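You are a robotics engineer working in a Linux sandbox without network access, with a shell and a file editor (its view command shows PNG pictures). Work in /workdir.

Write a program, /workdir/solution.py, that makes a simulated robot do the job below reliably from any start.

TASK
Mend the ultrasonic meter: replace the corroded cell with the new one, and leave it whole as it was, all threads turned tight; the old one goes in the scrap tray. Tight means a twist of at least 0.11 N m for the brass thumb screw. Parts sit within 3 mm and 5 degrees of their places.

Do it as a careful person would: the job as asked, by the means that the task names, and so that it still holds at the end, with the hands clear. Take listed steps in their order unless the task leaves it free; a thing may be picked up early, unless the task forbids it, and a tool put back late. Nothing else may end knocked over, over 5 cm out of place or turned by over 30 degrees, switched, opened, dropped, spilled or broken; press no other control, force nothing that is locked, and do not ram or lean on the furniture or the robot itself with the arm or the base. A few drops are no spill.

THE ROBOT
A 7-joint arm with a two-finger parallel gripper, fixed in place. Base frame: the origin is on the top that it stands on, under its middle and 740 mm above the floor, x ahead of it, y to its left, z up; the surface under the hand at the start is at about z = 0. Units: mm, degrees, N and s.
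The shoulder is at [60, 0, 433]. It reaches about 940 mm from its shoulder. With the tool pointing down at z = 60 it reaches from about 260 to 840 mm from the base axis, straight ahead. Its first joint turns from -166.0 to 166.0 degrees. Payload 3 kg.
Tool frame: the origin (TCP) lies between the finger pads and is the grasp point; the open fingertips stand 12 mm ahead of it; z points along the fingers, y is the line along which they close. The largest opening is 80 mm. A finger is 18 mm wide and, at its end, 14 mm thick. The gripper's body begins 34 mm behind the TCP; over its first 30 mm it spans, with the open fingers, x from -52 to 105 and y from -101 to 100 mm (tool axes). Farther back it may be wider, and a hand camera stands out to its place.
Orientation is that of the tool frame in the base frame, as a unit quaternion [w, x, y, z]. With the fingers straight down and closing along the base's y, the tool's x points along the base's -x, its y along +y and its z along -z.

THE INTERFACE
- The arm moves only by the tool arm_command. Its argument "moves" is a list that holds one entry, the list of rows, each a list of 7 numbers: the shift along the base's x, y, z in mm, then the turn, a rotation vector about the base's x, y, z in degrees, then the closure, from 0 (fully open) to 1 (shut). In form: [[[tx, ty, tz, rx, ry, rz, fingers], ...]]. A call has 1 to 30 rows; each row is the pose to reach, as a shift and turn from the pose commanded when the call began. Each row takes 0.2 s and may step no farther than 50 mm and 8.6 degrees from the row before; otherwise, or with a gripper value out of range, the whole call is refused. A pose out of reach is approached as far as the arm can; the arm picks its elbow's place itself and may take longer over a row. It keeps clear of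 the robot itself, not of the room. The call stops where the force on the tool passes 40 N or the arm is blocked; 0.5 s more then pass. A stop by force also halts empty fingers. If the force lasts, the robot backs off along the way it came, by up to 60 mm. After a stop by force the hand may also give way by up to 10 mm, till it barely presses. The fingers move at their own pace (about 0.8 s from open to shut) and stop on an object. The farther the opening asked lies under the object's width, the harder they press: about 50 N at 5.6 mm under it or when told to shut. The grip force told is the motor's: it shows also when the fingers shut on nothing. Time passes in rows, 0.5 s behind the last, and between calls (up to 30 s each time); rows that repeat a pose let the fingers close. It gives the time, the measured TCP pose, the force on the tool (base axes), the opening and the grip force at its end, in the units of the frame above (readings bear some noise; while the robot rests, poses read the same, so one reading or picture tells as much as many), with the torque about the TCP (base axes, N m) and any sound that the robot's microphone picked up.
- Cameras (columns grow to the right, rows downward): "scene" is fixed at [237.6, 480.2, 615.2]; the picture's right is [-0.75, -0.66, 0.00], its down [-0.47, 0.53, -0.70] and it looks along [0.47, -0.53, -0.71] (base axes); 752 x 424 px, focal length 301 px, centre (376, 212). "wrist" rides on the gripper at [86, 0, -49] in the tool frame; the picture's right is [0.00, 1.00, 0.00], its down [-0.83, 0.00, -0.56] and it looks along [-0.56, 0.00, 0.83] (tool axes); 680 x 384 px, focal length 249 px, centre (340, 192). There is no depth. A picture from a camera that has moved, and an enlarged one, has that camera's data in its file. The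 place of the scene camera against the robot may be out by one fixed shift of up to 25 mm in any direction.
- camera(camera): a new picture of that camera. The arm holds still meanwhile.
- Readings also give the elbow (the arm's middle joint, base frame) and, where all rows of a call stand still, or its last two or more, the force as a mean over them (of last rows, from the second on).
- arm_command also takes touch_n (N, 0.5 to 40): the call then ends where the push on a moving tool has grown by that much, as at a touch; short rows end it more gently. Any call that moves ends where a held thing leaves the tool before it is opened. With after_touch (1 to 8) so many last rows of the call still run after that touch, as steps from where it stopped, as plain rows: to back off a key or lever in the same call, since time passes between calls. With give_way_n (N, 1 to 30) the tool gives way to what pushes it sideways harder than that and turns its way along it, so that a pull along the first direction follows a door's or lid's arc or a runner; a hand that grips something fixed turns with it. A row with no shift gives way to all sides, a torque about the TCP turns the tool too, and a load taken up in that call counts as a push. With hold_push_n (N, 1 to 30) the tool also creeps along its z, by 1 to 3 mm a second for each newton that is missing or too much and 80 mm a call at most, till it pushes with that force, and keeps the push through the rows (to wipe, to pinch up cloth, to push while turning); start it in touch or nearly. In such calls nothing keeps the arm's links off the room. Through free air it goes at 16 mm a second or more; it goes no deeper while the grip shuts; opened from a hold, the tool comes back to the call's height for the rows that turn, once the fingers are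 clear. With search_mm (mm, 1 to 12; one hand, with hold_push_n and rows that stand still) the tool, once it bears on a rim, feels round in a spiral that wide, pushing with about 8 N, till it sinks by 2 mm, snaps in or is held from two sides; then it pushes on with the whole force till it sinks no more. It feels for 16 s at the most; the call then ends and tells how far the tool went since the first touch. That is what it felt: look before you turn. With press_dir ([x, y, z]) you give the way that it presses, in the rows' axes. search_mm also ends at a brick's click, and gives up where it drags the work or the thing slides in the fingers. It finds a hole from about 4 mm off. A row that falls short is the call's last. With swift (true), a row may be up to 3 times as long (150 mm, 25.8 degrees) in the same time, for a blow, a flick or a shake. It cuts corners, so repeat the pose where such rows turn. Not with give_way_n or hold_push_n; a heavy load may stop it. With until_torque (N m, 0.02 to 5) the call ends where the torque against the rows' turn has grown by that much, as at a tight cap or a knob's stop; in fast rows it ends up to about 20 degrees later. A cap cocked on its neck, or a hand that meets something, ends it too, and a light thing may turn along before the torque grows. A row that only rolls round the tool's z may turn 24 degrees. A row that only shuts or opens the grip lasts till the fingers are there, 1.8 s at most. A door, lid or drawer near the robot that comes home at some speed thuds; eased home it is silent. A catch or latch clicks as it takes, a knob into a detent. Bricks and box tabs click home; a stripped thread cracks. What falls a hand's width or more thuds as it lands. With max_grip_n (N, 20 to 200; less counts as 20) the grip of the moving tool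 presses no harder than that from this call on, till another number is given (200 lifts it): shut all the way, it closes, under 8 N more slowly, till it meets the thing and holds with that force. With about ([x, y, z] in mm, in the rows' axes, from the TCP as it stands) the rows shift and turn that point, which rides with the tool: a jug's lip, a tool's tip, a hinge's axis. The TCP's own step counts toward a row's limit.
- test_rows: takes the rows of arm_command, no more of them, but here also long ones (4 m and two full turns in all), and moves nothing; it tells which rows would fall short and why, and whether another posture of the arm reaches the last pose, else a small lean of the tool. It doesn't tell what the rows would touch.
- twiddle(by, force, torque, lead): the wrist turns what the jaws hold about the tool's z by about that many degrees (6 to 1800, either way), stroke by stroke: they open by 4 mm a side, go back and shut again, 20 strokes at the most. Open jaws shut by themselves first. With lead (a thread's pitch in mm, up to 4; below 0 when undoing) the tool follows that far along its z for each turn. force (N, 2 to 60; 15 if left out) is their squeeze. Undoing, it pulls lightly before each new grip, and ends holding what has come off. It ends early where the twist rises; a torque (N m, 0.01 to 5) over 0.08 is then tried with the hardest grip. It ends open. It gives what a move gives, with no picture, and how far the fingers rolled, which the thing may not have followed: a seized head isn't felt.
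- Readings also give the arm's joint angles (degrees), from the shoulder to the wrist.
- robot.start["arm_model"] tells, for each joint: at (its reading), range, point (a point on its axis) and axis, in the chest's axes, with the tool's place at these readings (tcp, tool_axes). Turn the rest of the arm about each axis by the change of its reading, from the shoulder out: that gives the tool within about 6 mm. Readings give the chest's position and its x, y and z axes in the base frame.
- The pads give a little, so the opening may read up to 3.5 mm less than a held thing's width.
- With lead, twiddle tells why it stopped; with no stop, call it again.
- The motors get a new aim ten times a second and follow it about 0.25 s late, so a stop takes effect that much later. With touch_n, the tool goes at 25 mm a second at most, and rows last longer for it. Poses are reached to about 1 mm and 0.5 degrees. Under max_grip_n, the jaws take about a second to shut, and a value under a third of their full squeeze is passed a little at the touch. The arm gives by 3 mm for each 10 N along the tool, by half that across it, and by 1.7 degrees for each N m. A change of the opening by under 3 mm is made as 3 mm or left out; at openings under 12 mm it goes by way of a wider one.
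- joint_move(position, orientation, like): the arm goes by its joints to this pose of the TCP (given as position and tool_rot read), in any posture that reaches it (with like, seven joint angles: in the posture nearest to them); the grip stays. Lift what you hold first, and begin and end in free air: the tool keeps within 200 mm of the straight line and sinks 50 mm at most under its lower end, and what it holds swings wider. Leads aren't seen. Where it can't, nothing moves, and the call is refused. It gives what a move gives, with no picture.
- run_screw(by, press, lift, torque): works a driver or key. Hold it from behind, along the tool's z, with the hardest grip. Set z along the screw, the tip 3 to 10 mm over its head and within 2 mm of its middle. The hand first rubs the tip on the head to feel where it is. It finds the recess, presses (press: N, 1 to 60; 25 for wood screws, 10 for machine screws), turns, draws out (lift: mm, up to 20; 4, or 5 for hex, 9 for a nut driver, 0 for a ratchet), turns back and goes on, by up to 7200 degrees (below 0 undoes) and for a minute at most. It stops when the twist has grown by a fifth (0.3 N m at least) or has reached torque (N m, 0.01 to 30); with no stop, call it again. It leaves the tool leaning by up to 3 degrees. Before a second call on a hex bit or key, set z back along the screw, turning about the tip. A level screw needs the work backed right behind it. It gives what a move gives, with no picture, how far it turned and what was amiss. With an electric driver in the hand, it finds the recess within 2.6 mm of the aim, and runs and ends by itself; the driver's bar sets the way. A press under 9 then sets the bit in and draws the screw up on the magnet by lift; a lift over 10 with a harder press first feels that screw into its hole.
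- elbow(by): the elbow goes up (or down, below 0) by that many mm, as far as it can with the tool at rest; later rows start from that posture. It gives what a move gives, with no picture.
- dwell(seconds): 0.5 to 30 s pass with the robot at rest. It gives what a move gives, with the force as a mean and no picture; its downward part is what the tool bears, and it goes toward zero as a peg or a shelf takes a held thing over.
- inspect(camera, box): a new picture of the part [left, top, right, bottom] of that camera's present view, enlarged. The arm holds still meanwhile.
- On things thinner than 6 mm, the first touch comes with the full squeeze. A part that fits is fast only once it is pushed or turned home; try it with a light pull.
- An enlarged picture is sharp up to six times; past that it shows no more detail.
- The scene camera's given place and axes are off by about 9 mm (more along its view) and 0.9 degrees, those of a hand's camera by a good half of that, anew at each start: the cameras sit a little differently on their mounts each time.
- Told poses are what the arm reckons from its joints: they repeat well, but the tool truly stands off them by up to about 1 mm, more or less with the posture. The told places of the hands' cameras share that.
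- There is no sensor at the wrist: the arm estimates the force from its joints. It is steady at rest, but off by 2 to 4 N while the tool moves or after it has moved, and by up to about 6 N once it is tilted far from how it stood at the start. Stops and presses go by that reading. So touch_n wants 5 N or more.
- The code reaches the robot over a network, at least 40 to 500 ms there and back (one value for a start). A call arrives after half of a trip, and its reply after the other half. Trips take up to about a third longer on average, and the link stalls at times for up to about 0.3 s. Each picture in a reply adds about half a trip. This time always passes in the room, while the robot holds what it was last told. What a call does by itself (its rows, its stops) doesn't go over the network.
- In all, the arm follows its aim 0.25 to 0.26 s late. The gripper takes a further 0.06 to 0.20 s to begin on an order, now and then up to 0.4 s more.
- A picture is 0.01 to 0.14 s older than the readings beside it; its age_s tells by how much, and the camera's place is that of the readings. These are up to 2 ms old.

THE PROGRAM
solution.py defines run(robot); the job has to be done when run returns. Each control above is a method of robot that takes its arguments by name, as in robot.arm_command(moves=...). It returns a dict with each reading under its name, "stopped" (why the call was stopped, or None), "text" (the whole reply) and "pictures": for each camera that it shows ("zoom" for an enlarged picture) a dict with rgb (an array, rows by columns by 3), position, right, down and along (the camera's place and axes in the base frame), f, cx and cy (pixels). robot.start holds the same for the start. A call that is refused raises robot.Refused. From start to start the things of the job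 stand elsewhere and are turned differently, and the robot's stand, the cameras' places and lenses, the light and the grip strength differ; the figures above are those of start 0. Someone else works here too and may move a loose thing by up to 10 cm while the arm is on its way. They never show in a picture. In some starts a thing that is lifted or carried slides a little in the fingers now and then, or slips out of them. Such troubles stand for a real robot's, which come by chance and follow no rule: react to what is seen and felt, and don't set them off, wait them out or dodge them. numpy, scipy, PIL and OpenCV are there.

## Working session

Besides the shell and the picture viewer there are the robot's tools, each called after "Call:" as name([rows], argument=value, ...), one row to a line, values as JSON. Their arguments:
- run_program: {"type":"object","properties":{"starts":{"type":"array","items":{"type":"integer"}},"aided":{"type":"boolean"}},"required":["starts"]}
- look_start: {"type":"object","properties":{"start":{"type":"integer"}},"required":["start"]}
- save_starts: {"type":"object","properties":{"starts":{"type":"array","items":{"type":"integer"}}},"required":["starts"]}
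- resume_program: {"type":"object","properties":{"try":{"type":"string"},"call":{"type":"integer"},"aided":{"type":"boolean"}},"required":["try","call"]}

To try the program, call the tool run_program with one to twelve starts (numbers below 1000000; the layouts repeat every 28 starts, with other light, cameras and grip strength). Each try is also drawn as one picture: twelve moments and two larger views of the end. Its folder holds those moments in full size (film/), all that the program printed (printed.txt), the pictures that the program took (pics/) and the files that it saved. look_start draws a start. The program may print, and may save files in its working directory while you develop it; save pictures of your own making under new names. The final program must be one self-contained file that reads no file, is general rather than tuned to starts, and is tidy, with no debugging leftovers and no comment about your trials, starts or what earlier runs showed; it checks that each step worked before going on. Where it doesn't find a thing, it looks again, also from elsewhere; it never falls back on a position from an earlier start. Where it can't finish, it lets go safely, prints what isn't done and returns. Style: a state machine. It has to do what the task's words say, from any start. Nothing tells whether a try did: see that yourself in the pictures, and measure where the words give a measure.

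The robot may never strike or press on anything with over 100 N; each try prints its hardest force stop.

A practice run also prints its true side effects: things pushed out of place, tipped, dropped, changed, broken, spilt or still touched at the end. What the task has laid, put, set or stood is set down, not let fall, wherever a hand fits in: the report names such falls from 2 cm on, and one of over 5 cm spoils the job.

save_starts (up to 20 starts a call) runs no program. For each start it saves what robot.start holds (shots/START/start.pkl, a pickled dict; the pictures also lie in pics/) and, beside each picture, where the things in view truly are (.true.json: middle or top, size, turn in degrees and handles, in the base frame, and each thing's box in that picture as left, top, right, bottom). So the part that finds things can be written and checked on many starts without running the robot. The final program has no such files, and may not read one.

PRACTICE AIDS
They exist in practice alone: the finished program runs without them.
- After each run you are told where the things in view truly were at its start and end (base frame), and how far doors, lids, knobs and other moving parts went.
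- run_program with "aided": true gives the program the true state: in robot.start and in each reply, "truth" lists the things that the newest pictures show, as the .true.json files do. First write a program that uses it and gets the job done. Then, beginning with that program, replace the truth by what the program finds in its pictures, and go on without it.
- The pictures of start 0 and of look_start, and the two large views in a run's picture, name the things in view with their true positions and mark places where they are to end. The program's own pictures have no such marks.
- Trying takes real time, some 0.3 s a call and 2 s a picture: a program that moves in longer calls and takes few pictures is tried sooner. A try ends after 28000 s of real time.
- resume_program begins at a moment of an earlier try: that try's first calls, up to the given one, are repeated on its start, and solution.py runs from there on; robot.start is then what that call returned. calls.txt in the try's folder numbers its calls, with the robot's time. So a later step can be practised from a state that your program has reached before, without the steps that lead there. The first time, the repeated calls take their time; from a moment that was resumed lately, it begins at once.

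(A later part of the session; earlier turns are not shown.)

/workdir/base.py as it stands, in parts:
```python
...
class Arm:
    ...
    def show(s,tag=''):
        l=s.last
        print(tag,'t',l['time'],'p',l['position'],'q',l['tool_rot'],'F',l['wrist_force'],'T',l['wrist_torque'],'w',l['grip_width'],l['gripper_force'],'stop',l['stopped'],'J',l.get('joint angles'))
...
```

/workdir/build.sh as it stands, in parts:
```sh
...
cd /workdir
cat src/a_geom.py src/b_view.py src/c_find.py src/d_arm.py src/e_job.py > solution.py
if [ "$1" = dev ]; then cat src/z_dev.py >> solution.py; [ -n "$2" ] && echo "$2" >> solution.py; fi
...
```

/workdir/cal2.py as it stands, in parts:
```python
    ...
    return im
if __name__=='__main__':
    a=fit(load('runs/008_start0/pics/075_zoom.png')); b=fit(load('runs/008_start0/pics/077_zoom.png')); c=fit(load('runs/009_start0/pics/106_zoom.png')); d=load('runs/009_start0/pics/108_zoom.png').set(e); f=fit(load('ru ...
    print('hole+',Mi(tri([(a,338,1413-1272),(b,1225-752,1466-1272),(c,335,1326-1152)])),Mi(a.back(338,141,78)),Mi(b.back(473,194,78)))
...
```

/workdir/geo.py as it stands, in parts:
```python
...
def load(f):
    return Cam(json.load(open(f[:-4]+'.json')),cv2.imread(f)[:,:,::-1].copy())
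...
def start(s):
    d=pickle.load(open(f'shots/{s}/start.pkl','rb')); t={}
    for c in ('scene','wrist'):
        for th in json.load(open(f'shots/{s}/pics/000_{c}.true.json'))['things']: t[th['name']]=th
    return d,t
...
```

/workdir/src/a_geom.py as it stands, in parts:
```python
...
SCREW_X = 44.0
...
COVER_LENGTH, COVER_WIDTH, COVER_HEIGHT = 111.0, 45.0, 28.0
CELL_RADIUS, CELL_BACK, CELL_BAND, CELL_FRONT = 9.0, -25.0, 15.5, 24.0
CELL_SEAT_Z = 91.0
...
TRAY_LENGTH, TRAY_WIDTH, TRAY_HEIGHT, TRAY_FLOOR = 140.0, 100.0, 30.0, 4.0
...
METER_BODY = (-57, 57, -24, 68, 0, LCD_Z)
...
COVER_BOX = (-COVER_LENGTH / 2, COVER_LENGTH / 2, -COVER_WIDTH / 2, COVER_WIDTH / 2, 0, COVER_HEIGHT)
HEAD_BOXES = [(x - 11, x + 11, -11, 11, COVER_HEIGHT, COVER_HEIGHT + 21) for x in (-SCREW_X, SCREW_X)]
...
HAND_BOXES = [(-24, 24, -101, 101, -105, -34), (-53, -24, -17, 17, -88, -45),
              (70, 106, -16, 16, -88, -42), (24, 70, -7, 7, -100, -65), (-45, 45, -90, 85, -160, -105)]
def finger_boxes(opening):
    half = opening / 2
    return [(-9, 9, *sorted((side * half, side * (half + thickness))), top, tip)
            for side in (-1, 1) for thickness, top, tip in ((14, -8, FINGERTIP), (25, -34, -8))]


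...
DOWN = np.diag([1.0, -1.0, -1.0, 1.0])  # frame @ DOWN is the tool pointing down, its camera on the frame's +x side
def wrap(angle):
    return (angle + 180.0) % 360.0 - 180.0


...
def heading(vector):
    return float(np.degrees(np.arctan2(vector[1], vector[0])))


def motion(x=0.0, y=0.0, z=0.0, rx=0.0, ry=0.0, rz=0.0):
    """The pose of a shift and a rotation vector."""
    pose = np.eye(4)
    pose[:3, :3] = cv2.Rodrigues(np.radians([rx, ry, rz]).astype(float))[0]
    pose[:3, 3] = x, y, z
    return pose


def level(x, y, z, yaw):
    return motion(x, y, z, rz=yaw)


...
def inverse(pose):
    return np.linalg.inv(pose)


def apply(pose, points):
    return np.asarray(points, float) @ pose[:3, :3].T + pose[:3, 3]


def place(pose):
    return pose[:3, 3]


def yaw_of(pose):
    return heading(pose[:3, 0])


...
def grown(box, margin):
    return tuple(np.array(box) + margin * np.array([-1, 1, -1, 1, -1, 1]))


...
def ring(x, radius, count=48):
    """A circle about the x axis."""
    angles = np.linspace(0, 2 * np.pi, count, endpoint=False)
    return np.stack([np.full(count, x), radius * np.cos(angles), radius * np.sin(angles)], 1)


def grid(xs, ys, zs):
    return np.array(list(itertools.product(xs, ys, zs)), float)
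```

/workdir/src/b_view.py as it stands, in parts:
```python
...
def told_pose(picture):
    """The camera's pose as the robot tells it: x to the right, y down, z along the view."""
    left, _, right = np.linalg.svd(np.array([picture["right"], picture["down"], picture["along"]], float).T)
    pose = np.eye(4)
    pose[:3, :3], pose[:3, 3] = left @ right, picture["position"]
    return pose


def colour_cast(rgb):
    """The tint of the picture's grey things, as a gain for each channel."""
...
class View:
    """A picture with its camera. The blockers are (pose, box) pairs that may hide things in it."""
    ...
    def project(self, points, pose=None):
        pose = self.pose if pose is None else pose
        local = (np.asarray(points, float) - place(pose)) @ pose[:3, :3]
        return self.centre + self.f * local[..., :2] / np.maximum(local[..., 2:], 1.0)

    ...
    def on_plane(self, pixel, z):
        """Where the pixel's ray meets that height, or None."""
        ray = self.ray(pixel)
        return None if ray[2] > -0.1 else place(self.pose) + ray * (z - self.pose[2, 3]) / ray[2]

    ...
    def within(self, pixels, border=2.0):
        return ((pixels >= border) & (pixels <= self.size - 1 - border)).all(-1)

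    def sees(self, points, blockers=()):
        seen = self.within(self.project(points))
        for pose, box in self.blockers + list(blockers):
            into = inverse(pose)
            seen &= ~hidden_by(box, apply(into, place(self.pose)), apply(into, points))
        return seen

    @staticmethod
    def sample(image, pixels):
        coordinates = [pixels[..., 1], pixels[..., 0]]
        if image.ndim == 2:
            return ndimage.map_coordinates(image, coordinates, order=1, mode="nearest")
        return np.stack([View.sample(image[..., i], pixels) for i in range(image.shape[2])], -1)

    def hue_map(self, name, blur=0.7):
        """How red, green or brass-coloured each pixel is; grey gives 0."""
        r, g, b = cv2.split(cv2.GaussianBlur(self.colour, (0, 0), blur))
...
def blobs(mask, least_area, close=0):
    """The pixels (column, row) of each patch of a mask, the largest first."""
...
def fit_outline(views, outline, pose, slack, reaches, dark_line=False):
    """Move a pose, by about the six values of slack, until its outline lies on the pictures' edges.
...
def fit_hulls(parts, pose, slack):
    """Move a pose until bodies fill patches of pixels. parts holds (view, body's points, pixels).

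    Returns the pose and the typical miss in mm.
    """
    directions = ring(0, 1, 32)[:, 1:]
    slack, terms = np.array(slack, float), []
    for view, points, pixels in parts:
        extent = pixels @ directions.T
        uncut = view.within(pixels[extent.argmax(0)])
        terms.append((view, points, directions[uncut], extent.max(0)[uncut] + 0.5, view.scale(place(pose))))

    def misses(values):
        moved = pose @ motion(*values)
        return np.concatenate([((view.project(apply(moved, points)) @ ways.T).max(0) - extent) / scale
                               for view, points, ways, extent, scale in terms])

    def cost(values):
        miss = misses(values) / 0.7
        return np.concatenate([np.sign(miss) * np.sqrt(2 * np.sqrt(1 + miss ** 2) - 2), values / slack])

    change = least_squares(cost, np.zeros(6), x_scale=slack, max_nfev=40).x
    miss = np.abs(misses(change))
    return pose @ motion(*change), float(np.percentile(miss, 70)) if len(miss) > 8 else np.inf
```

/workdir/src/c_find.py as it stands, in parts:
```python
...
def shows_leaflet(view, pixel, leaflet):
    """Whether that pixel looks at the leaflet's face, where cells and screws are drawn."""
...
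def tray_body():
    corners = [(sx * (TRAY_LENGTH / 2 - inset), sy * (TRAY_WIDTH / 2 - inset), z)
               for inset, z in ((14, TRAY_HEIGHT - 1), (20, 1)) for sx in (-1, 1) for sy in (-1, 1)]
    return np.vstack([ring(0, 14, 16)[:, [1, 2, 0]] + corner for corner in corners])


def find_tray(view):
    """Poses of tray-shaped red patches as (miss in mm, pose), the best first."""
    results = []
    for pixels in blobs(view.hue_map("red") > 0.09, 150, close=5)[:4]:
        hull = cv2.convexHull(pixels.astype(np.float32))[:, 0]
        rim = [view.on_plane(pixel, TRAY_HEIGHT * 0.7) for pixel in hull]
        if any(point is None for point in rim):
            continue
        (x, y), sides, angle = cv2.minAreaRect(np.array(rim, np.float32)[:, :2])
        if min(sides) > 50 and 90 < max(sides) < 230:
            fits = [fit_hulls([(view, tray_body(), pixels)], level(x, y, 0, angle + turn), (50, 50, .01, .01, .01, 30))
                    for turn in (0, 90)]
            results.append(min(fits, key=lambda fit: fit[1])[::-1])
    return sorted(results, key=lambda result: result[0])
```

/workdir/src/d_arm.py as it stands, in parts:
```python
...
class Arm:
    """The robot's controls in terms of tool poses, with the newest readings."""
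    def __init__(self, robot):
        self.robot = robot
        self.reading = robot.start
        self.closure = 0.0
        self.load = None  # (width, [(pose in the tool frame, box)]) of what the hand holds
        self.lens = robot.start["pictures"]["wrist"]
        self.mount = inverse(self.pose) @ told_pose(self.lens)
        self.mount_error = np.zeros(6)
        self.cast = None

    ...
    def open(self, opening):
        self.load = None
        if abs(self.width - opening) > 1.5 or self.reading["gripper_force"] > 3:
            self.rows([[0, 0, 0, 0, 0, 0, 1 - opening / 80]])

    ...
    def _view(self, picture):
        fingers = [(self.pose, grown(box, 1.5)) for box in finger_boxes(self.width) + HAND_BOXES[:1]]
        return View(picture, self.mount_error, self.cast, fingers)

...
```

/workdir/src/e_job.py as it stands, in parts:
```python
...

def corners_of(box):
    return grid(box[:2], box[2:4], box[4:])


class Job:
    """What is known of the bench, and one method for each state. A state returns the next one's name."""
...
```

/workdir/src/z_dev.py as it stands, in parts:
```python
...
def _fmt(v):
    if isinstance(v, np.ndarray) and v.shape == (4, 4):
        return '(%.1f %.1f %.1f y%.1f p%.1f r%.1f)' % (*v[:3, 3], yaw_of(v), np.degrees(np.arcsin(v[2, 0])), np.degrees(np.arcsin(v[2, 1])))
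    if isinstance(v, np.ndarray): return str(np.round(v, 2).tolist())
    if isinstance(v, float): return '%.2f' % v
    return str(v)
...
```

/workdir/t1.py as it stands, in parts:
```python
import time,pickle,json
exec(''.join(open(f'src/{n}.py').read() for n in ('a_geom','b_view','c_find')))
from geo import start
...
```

```bash
cd /workdir && python3 - <<'E'
s=open('src/b_view.py').read()
s=s.replace('''    @staticmethod
    def sample(''','''    def unblocked(self, border=0):
        """The pixels that lie more than border pixels from the blockers and the picture's edge."""
        mask = np.ones(self.grey.shape, np.uint8)
        for pose, box in self.blockers:
            outline = cv2.convexHull(self.project(apply(pose, corners_of(box))).astype(np.int32))
            cv2.fillConvexPoly(mask, outline, 0)
        return cv2.erode(mask, np.ones((2 * border + 1,) * 2, np.uint8), borderValue=0) > 0

    @staticmethod
    def sample(''')
s=s.replace('''        uncut = view.within(pixels[extent.argmax(0)])
''','''        columns, rows = pixels[extent.argmax(0)].astype(int).T
        uncut = view.unblocked(2)[rows, columns]
''')
open('src/b_view.py','w').write(s)
s=open('src/a_geom.py').read()
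s+='''

def corners_of(box):
    return grid(box[:2], box[2:4], box[4:])
'''
open('src/a_geom.py','w').write(s)
s=open('src/c_find.py').read()
s=s[:s.index('def find_tray')]+'''def find_tray(view):
    """The pose of the red tray, or None."""
    fits = []
    for pixels in blobs((view.hue_map("red") > 0.09) & view.unblocked(), 150, close=5)[:4]:
        rim = [view.on_plane(pixel, TRAY_HEIGHT * 0.7) for pixel in cv2.convexHull(pixels.astype(np.float32))[:, 0]]
        if any(point is None for point in rim):
            continue
        (x, y), sides, angle = cv2.minAreaRect(np.array([point[:2] for point in rim], np.float32))
        if min(sides) > 70 and 110 < max(sides) < 200:
            fits += [fit_hulls([(view, tray_body(), pixels)], level(x, y, 0, angle + turn), (50, 50, .01, .01, .01, 30))
                     for turn in (0, 90)]
    pose, miss = min(fits, key=lambda fit: fit[1], default=(None, np.inf))
    return pose if miss < 6 else None


def cell_body():
    return np.vstack([ring(CELL_BACK, CELL_RADIUS), ring(CELL_FRONT, CELL_RADIUS)])


def cell_outline(view, pose):
    """The cell's two long sides, the rims of its ends and the edge of its red band, as far as they show."""
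    eye = apply(inverse(pose), place(view.pose))
    toward, spread = np.arctan2(eye[2], eye[1]), np.arccos(min(CELL_RADIUS / np.hypot(*eye[1:]), 1.0))
    points, tangents = [], []
    for angle, x in itertools.product((toward - spread, toward + spread), np.linspace(-22, 21, 14)):
        points.append((x, CELL_RADIUS * np.cos(angle), CELL_RADIUS * np.sin(angle)))
        tangents.append((1.0, 0.0, 0.0))
    for x, far_side in ((CELL_BACK, eye[0] < CELL_BACK), (CELL_BAND, False), (CELL_FRONT, eye[0] > CELL_FRONT)):
        for angle in toward + np.pi * far_side + np.linspace(-1.1, 1.1, 11):
            points.append((x, CELL_RADIUS * np.cos(angle), CELL_RADIUS * np.sin(angle)))
            tangents.append((0.0, -np.sin(angle), np.cos(angle)))
    seen = view.sees(apply(pose, points))
    return np.array(points)[seen], np.array(tangents)[seen]


def cell_patches(view, hue):
    """Patches of that hue with red beside them, as (body's pixels, red pixels)."""
    scale = view.f / max(view.pose[2, 3], 100.0)
    free = view.unblocked()
    red = (view.hue_map("red") > 0.12) & free
    body = (view.hue_map(hue) > 0.06) & free
    for pixels in blobs(body, max(100 * scale ** 2, 10), close=int(np.clip(4 * scale, 3, 25)))[:8]:
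        outside = np.ones(red.shape, np.uint8)
        outside[pixels[:, 1].astype(int), pixels[:, 0].astype(int)] = 0
        near = cv2.distanceTransform(outside, cv2.DIST_L2, 3) < 0.75 * np.sqrt(len(pixels)) + 2
        for band in blobs(red & near, max(0.05 * len(pixels), 3))[:2]:
            yield pixels, band


def find_cell(view, hue, meter, leaflet):
    """The pose of a lying cell of that hue, with x toward its red end, or None."""
    fits = []
    for body, band in cell_patches(view, hue):
        over_meter = view.on_plane(body.mean(0), CELL_SEAT_Z)
        if over_meter is None or shows_leaflet(view, body.mean(0), leaflet):
            continue
        x, y, _ = apply(inverse(meter), over_meter)
        on_meter = METER_BODY[0] < x < METER_BODY[1] and METER_BODY[2] < y < METER_BODY[3]
        z = CELL_SEAT_Z if on_meter else CELL_RADIUS + 1
        back, front = view.on_plane(body.mean(0), z), view.on_plane(band.mean(0), z)
        if front is None or not 12 < np.linalg.norm(front - back) < 45 or np.linalg.norm(back - place(meter)) > 520:
            continue
        guess = level(*(0.8 * back + 0.2 * front), heading(front - back))
        pose, miss = fit_hulls([(view, cell_body(), np.vstack([body, band]))], guess, (20, 20, 3, .01, 4, 30))
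        fits.append((miss / (1.0 + 0.8 / view.scale(place(pose))), pose))
    miss, pose = min(fits, key=lambda fit: fit[0], default=(np.inf, None))
    return pose if miss < 1 else None


def fit_held_cell(view, hue, guess):
    """The pose of the cell in the fingers, where it may have slid and tipped; None if it isn't made out."""
    slack = (10, 0.7, 5, .01, 12, 0.7)
    middle, starts = view.project(place(guess)), [guess]
    for body, band in cell_patches(view, hue):
        if np.linalg.norm(body.mean(0) - middle) < 25 * view.scale(place(guess)):
            starts.append(fit_hulls([(view, cell_body(), np.vstack([body, band]))], guess, slack)[0])
    pose, share = max((fit_outline([view], cell_outline, start, slack, (2, 1, 0.6)) for start in starts),
                      key=lambda fit: fit[1])
    return pose if share > 0.6 else None


def cover_outline(view, pose):
    """The edges of the cover that face the camera and aren't hidden by the screws' heads."""
    eye = apply(inverse(pose), place(view.pose))
    limits = np.reshape(COVER_BOX, (3, 2))
    faces = np.stack([eye < limits[:, 0] - 3, eye > limits[:, 1] + 3], 1)
    points, tangents = [], []
    for axis, a, b in ((0, 1, 2), (1, 0, 2), (2, 0, 1)):
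        for i, j in itertools.product((0, 1), repeat=2):
            if faces[a, i] or faces[b, j]:
                edge = np.zeros(((16, 12, 6)[axis], 3))
                edge[:, axis] = np.linspace(limits[axis, 0] + 3, limits[axis, 1] - 3, len(edge))
                edge[:, a], edge[:, b] = limits[a, i], limits[b, j]
                points.append(edge)
                tangents.append(np.tile(np.eye(3)[axis], (len(edge), 1)))
    points, tangents = np.vstack(points), np.vstack(tangents)
    seen = view.sees(apply(pose, points), [(pose, box) for box in HEAD_BOXES])
    return points[seen], tangents[seen]


def find_cover(view, last):
    """The pose of the cover, found by its two screw heads and turned as it last was, or None."""
    head_z = COVER_HEIGHT + 12
    eye, fits = place(view.pose), []
    spots = [view.on_plane((pixels.min(0) + pixels.max(0)) / 2, 0)
             for pixels in blobs(view.hue_map("brass") > 0.075, 12, close=3)[:8]]
    for a, b in itertools.combinations([spot for spot in spots if spot is not None], 2):
        middle = eye + ((a + b) / 2 - eye) * 2 * SCREW_X / max(np.linalg.norm(a - b), 1.0)
        if -20 < middle[2] - head_z < 125:
            yaw = yaw_of(last) + wrap(2 * (heading(b - a) - yaw_of(last))) / 2
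            guess = level(*middle[:2], max(middle[2] - head_z, 0), yaw)
            fits.append(fit_outline([view], cover_outline, guess, (6, 6, 6, 5, 5, 5), (6, 3, 1.5, 1)))
    pose, share = max(fits, key=lambda fit: fit[1], default=(None, 0))
    return pose if share > 0.55 else None


def fit_held_cover(view, guess):
    """The pose of the cover in the fingers, where it may have slid and tipped; None if it isn't made out."""
    best = (None, 0.55)
    for x, z, pitch in [(0, 0, 0), *grid((0, -8, 8), (0, -7), (0, -9, 9))]:
        fit = fit_outline([view], cover_outline, guess @ motion(x, 0, z, ry=pitch), (8, .7, 5, .5, 8, .7), (5, 2.5, 1, .6))
        best = max(best, fit, key=lambda fit: fit[1])
        if best[1] > 0.8:
            break
    return best[0]
'''
open('src/c_find.py','w').write(s)
s=open('src/d_arm.py').read()
s=s.replace('''        fingers = [(self.pose, grown(box, 1.5)) for box in finger_boxes(self.width) + HAND_BOXES[:1]]
''','''        fingers = [(self.pose, grown(box, 1.0)) for box in finger_boxes(self.width)]
''')
open('src/d_arm.py','w').write(s)
E
cat > t2.py <<'E'
import time,pickle,json,glob,sys
exec(''.join(open(f'src/{n}.py').read() for n in ('a_geom','b_view','c_find','d_arm')))
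def fmt(v):
    return 'None' if v is None else '(%.1f %.1f %.1f y%.1f p%.1f r%.1f)' % (*v[:3, 3], yaw_of(v), np.degrees(np.arcsin(v[2, 0])), np.degrees(np.arcsin(v[2, 1])))
def pic(f):
    p=json.load(open(f[:-4]+'.json')); p['rgb']=cv2.imread(f)[:,:,::-1].copy(); return p
def draw(view,outline,pose,im=None,col=(0,0,255)):
    im=view.rgb[:,:,::-1].copy() if im is None else im
    if pose is not None:
        p,_=outline(view,pose)
        for u in view.project(apply(pose,p)): cv2.circle(im,(int(round(u[0]*8)),int(round(u[1]*8))),10,col,-1,cv2.LINE_AA,3)
    return im
def sheet(ims,cols,name):
    h=max(i.shape[0] for i in ims); w=max(i.shape[1] for i in ims)
    o=np.zeros((h*((len(ims)+cols-1)//cols),w*cols,3),np.uint8)
    for k,i in enumerate(ims): o[k//cols*h:k//cols*h+i.shape[0],k%cols*w:k%cols*w+i.shape[1]]=i
    cv2.imwrite(name,o)
def label(im,t): cv2.putText(im,t,(4,16),0,.55,(0,255,255),2); return im
if __name__=='__main__':
    e=np.array([2.78,-2.79,-6.75,-0.3,-0.29,-0.29]); meter=level(540.3,192.2,0,179.6)
    d=pickle.load(open('shots/0/start.pkl','rb'))
    class R: start=d
    arm=Arm(R); cast=colour_cast(d['pictures']['wrist']['rgb'])
    def view(f,w):
        p=pic(f); tool=told_pose(p)@inverse(arm.mount)
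        return View(p,e,cast,[(tool,grown(b,1)) for b in finger_boxes(w)]),tool
    ims=[]
    for f,w in (('runs/011_start0/pics/142_zoom.png',30),('runs/011_start0/pics/168_wrist.png',56),('runs/008_start0/pics/077_zoom.png',60),('runs/011_start0/pics/172_wrist.png',26)):
        v,tool=view(f,w); t=time.time(); c=find_cell(v,'green',meter,None)
        c2,sh=fit_outline([v],cell_outline,c,(3,3,2,.01,4,5),(2,1)) if c is not None else (None,0)
        print(f,fmt(c),fmt(c2),sh,time.time()-t); ims.append(draw(v,cell_outline,c2))
    for f,w in (('runs/011_start0/pics/142_zoom.png',30),('runs/008_start0/pics/072_wrist.png',60),('runs/008_start0/pics/075_zoom.png',60),('runs/011_start0/pics/168_wrist.png',56)):
        v,tool=view(f,w); t=time.time(); c=find_cover(v,meter); print(f,fmt(c),time.time()-t); ims.append(draw(v,cover_outline,c))
    for f in ('runs/011_start0/pics/148_zoom.png','runs/011_start0/pics/152_zoom.png','runs/011_start0/pics/164_zoom.png'):
        v,tool=view(f,44.4); t=time.time(); c=fit_held_cover(v,tool@DOWN@motion(z=-23)); print(f,fmt(tool),fmt(c),time.time()-t); ims.append(draw(v,cover_outline,c))
    v,tool=view('runs/009_start0/pics/096_zoom.png',16.6); c=fit_held_cell(v,'brass',tool@DOWN@motion(z=-3)); print(fmt(tool),fmt(c)); ims.append(draw(v,cell_outline,c))
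    v,tool=view('runs/009_start0/pics/104_wrist.png',40); print(fmt(find_tray(v)))
    sheet(ims,3,'pics/t.png')
E
python3 t2.py
```

```text
runs/011_start0/pics/142_zoom.png (487.2 285.2 7.3 y-55.0 p3.5 r0.1) (488.2 286.0 5.7 y-51.2 p-3.0 r0.0) 0.7704918032786885 0.07875227928161621
runs/011_start0/pics/168_wrist.png (490.0 286.6 8.0 y-56.9 p4.9 r0.1) (489.4 285.4 7.8 y-51.9 p0.9 r-0.2) 0.7540983606557377 0.0442657470703125
runs/008_start0/pics/077_zoom.png (380.4 321.3 10.1 y-50.6 p2.5 r-0.0) (376.8 326.0 5.3 y-49.9 p-0.2 r-0.0) 0.8852459016393442 0.05956864356994629
runs/011_start0/pics/172_wrist.png (488.4 285.7 7.8 y-51.7 p2.4 r-0.0) (488.3 285.3 6.7 y-52.3 p-1.9 r-0.0) 0.8524590163934426 0.02728867530822754
runs/011_start0/pics/142_zoom.png (542.8 320.7 -0.6 y178.5 p-0.1 r-0.5) 0.03495907783508301
runs/008_start0/pics/072_wrist.png (542.8 321.6 -2.3 y179.0 p-0.1 r-0.9) 0.5211684703826904
runs/008_start0/pics/075_zoom.png (542.9 319.8 -1.9 y178.9 p-0.5 r0.2) 0.48568058013916016
runs/011_start0/pics/168_wrist.png (540.3 191.8 77.9 y178.7 p0.0 r0.4) 0.1384727954864502
runs/011_start0/pics/148_zoom.png (541.0 319.3 26.2 y179.9 p0.2 r-0.4) (541.6 319.8 -0.5 y178.3 p-0.0 r0.1) 0.0276339054107666
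runs/011_start0/pics/152_zoom.png (539.7 192.4 134.8 y179.9 p0.2 r-0.4) (540.3 192.9 108.1 y178.3 p0.1 r0.1) 0.0583033561706543
runs/011_start0/pics/164_zoom.png (539.8 192.0 104.3 y-180.0 p0.0 r-0.1) (540.3 192.5 77.6 y178.6 p0.1 r-0.0) 0.06878304481506348
(539.5 191.6 134.4 y179.9 p0.2 r0.1) (541.6 192.1 131.1 y179.3 p-0.5 r-0.1)
(769.0 68.0 0.0 y179.5 p-0.0 r-0.0)
```

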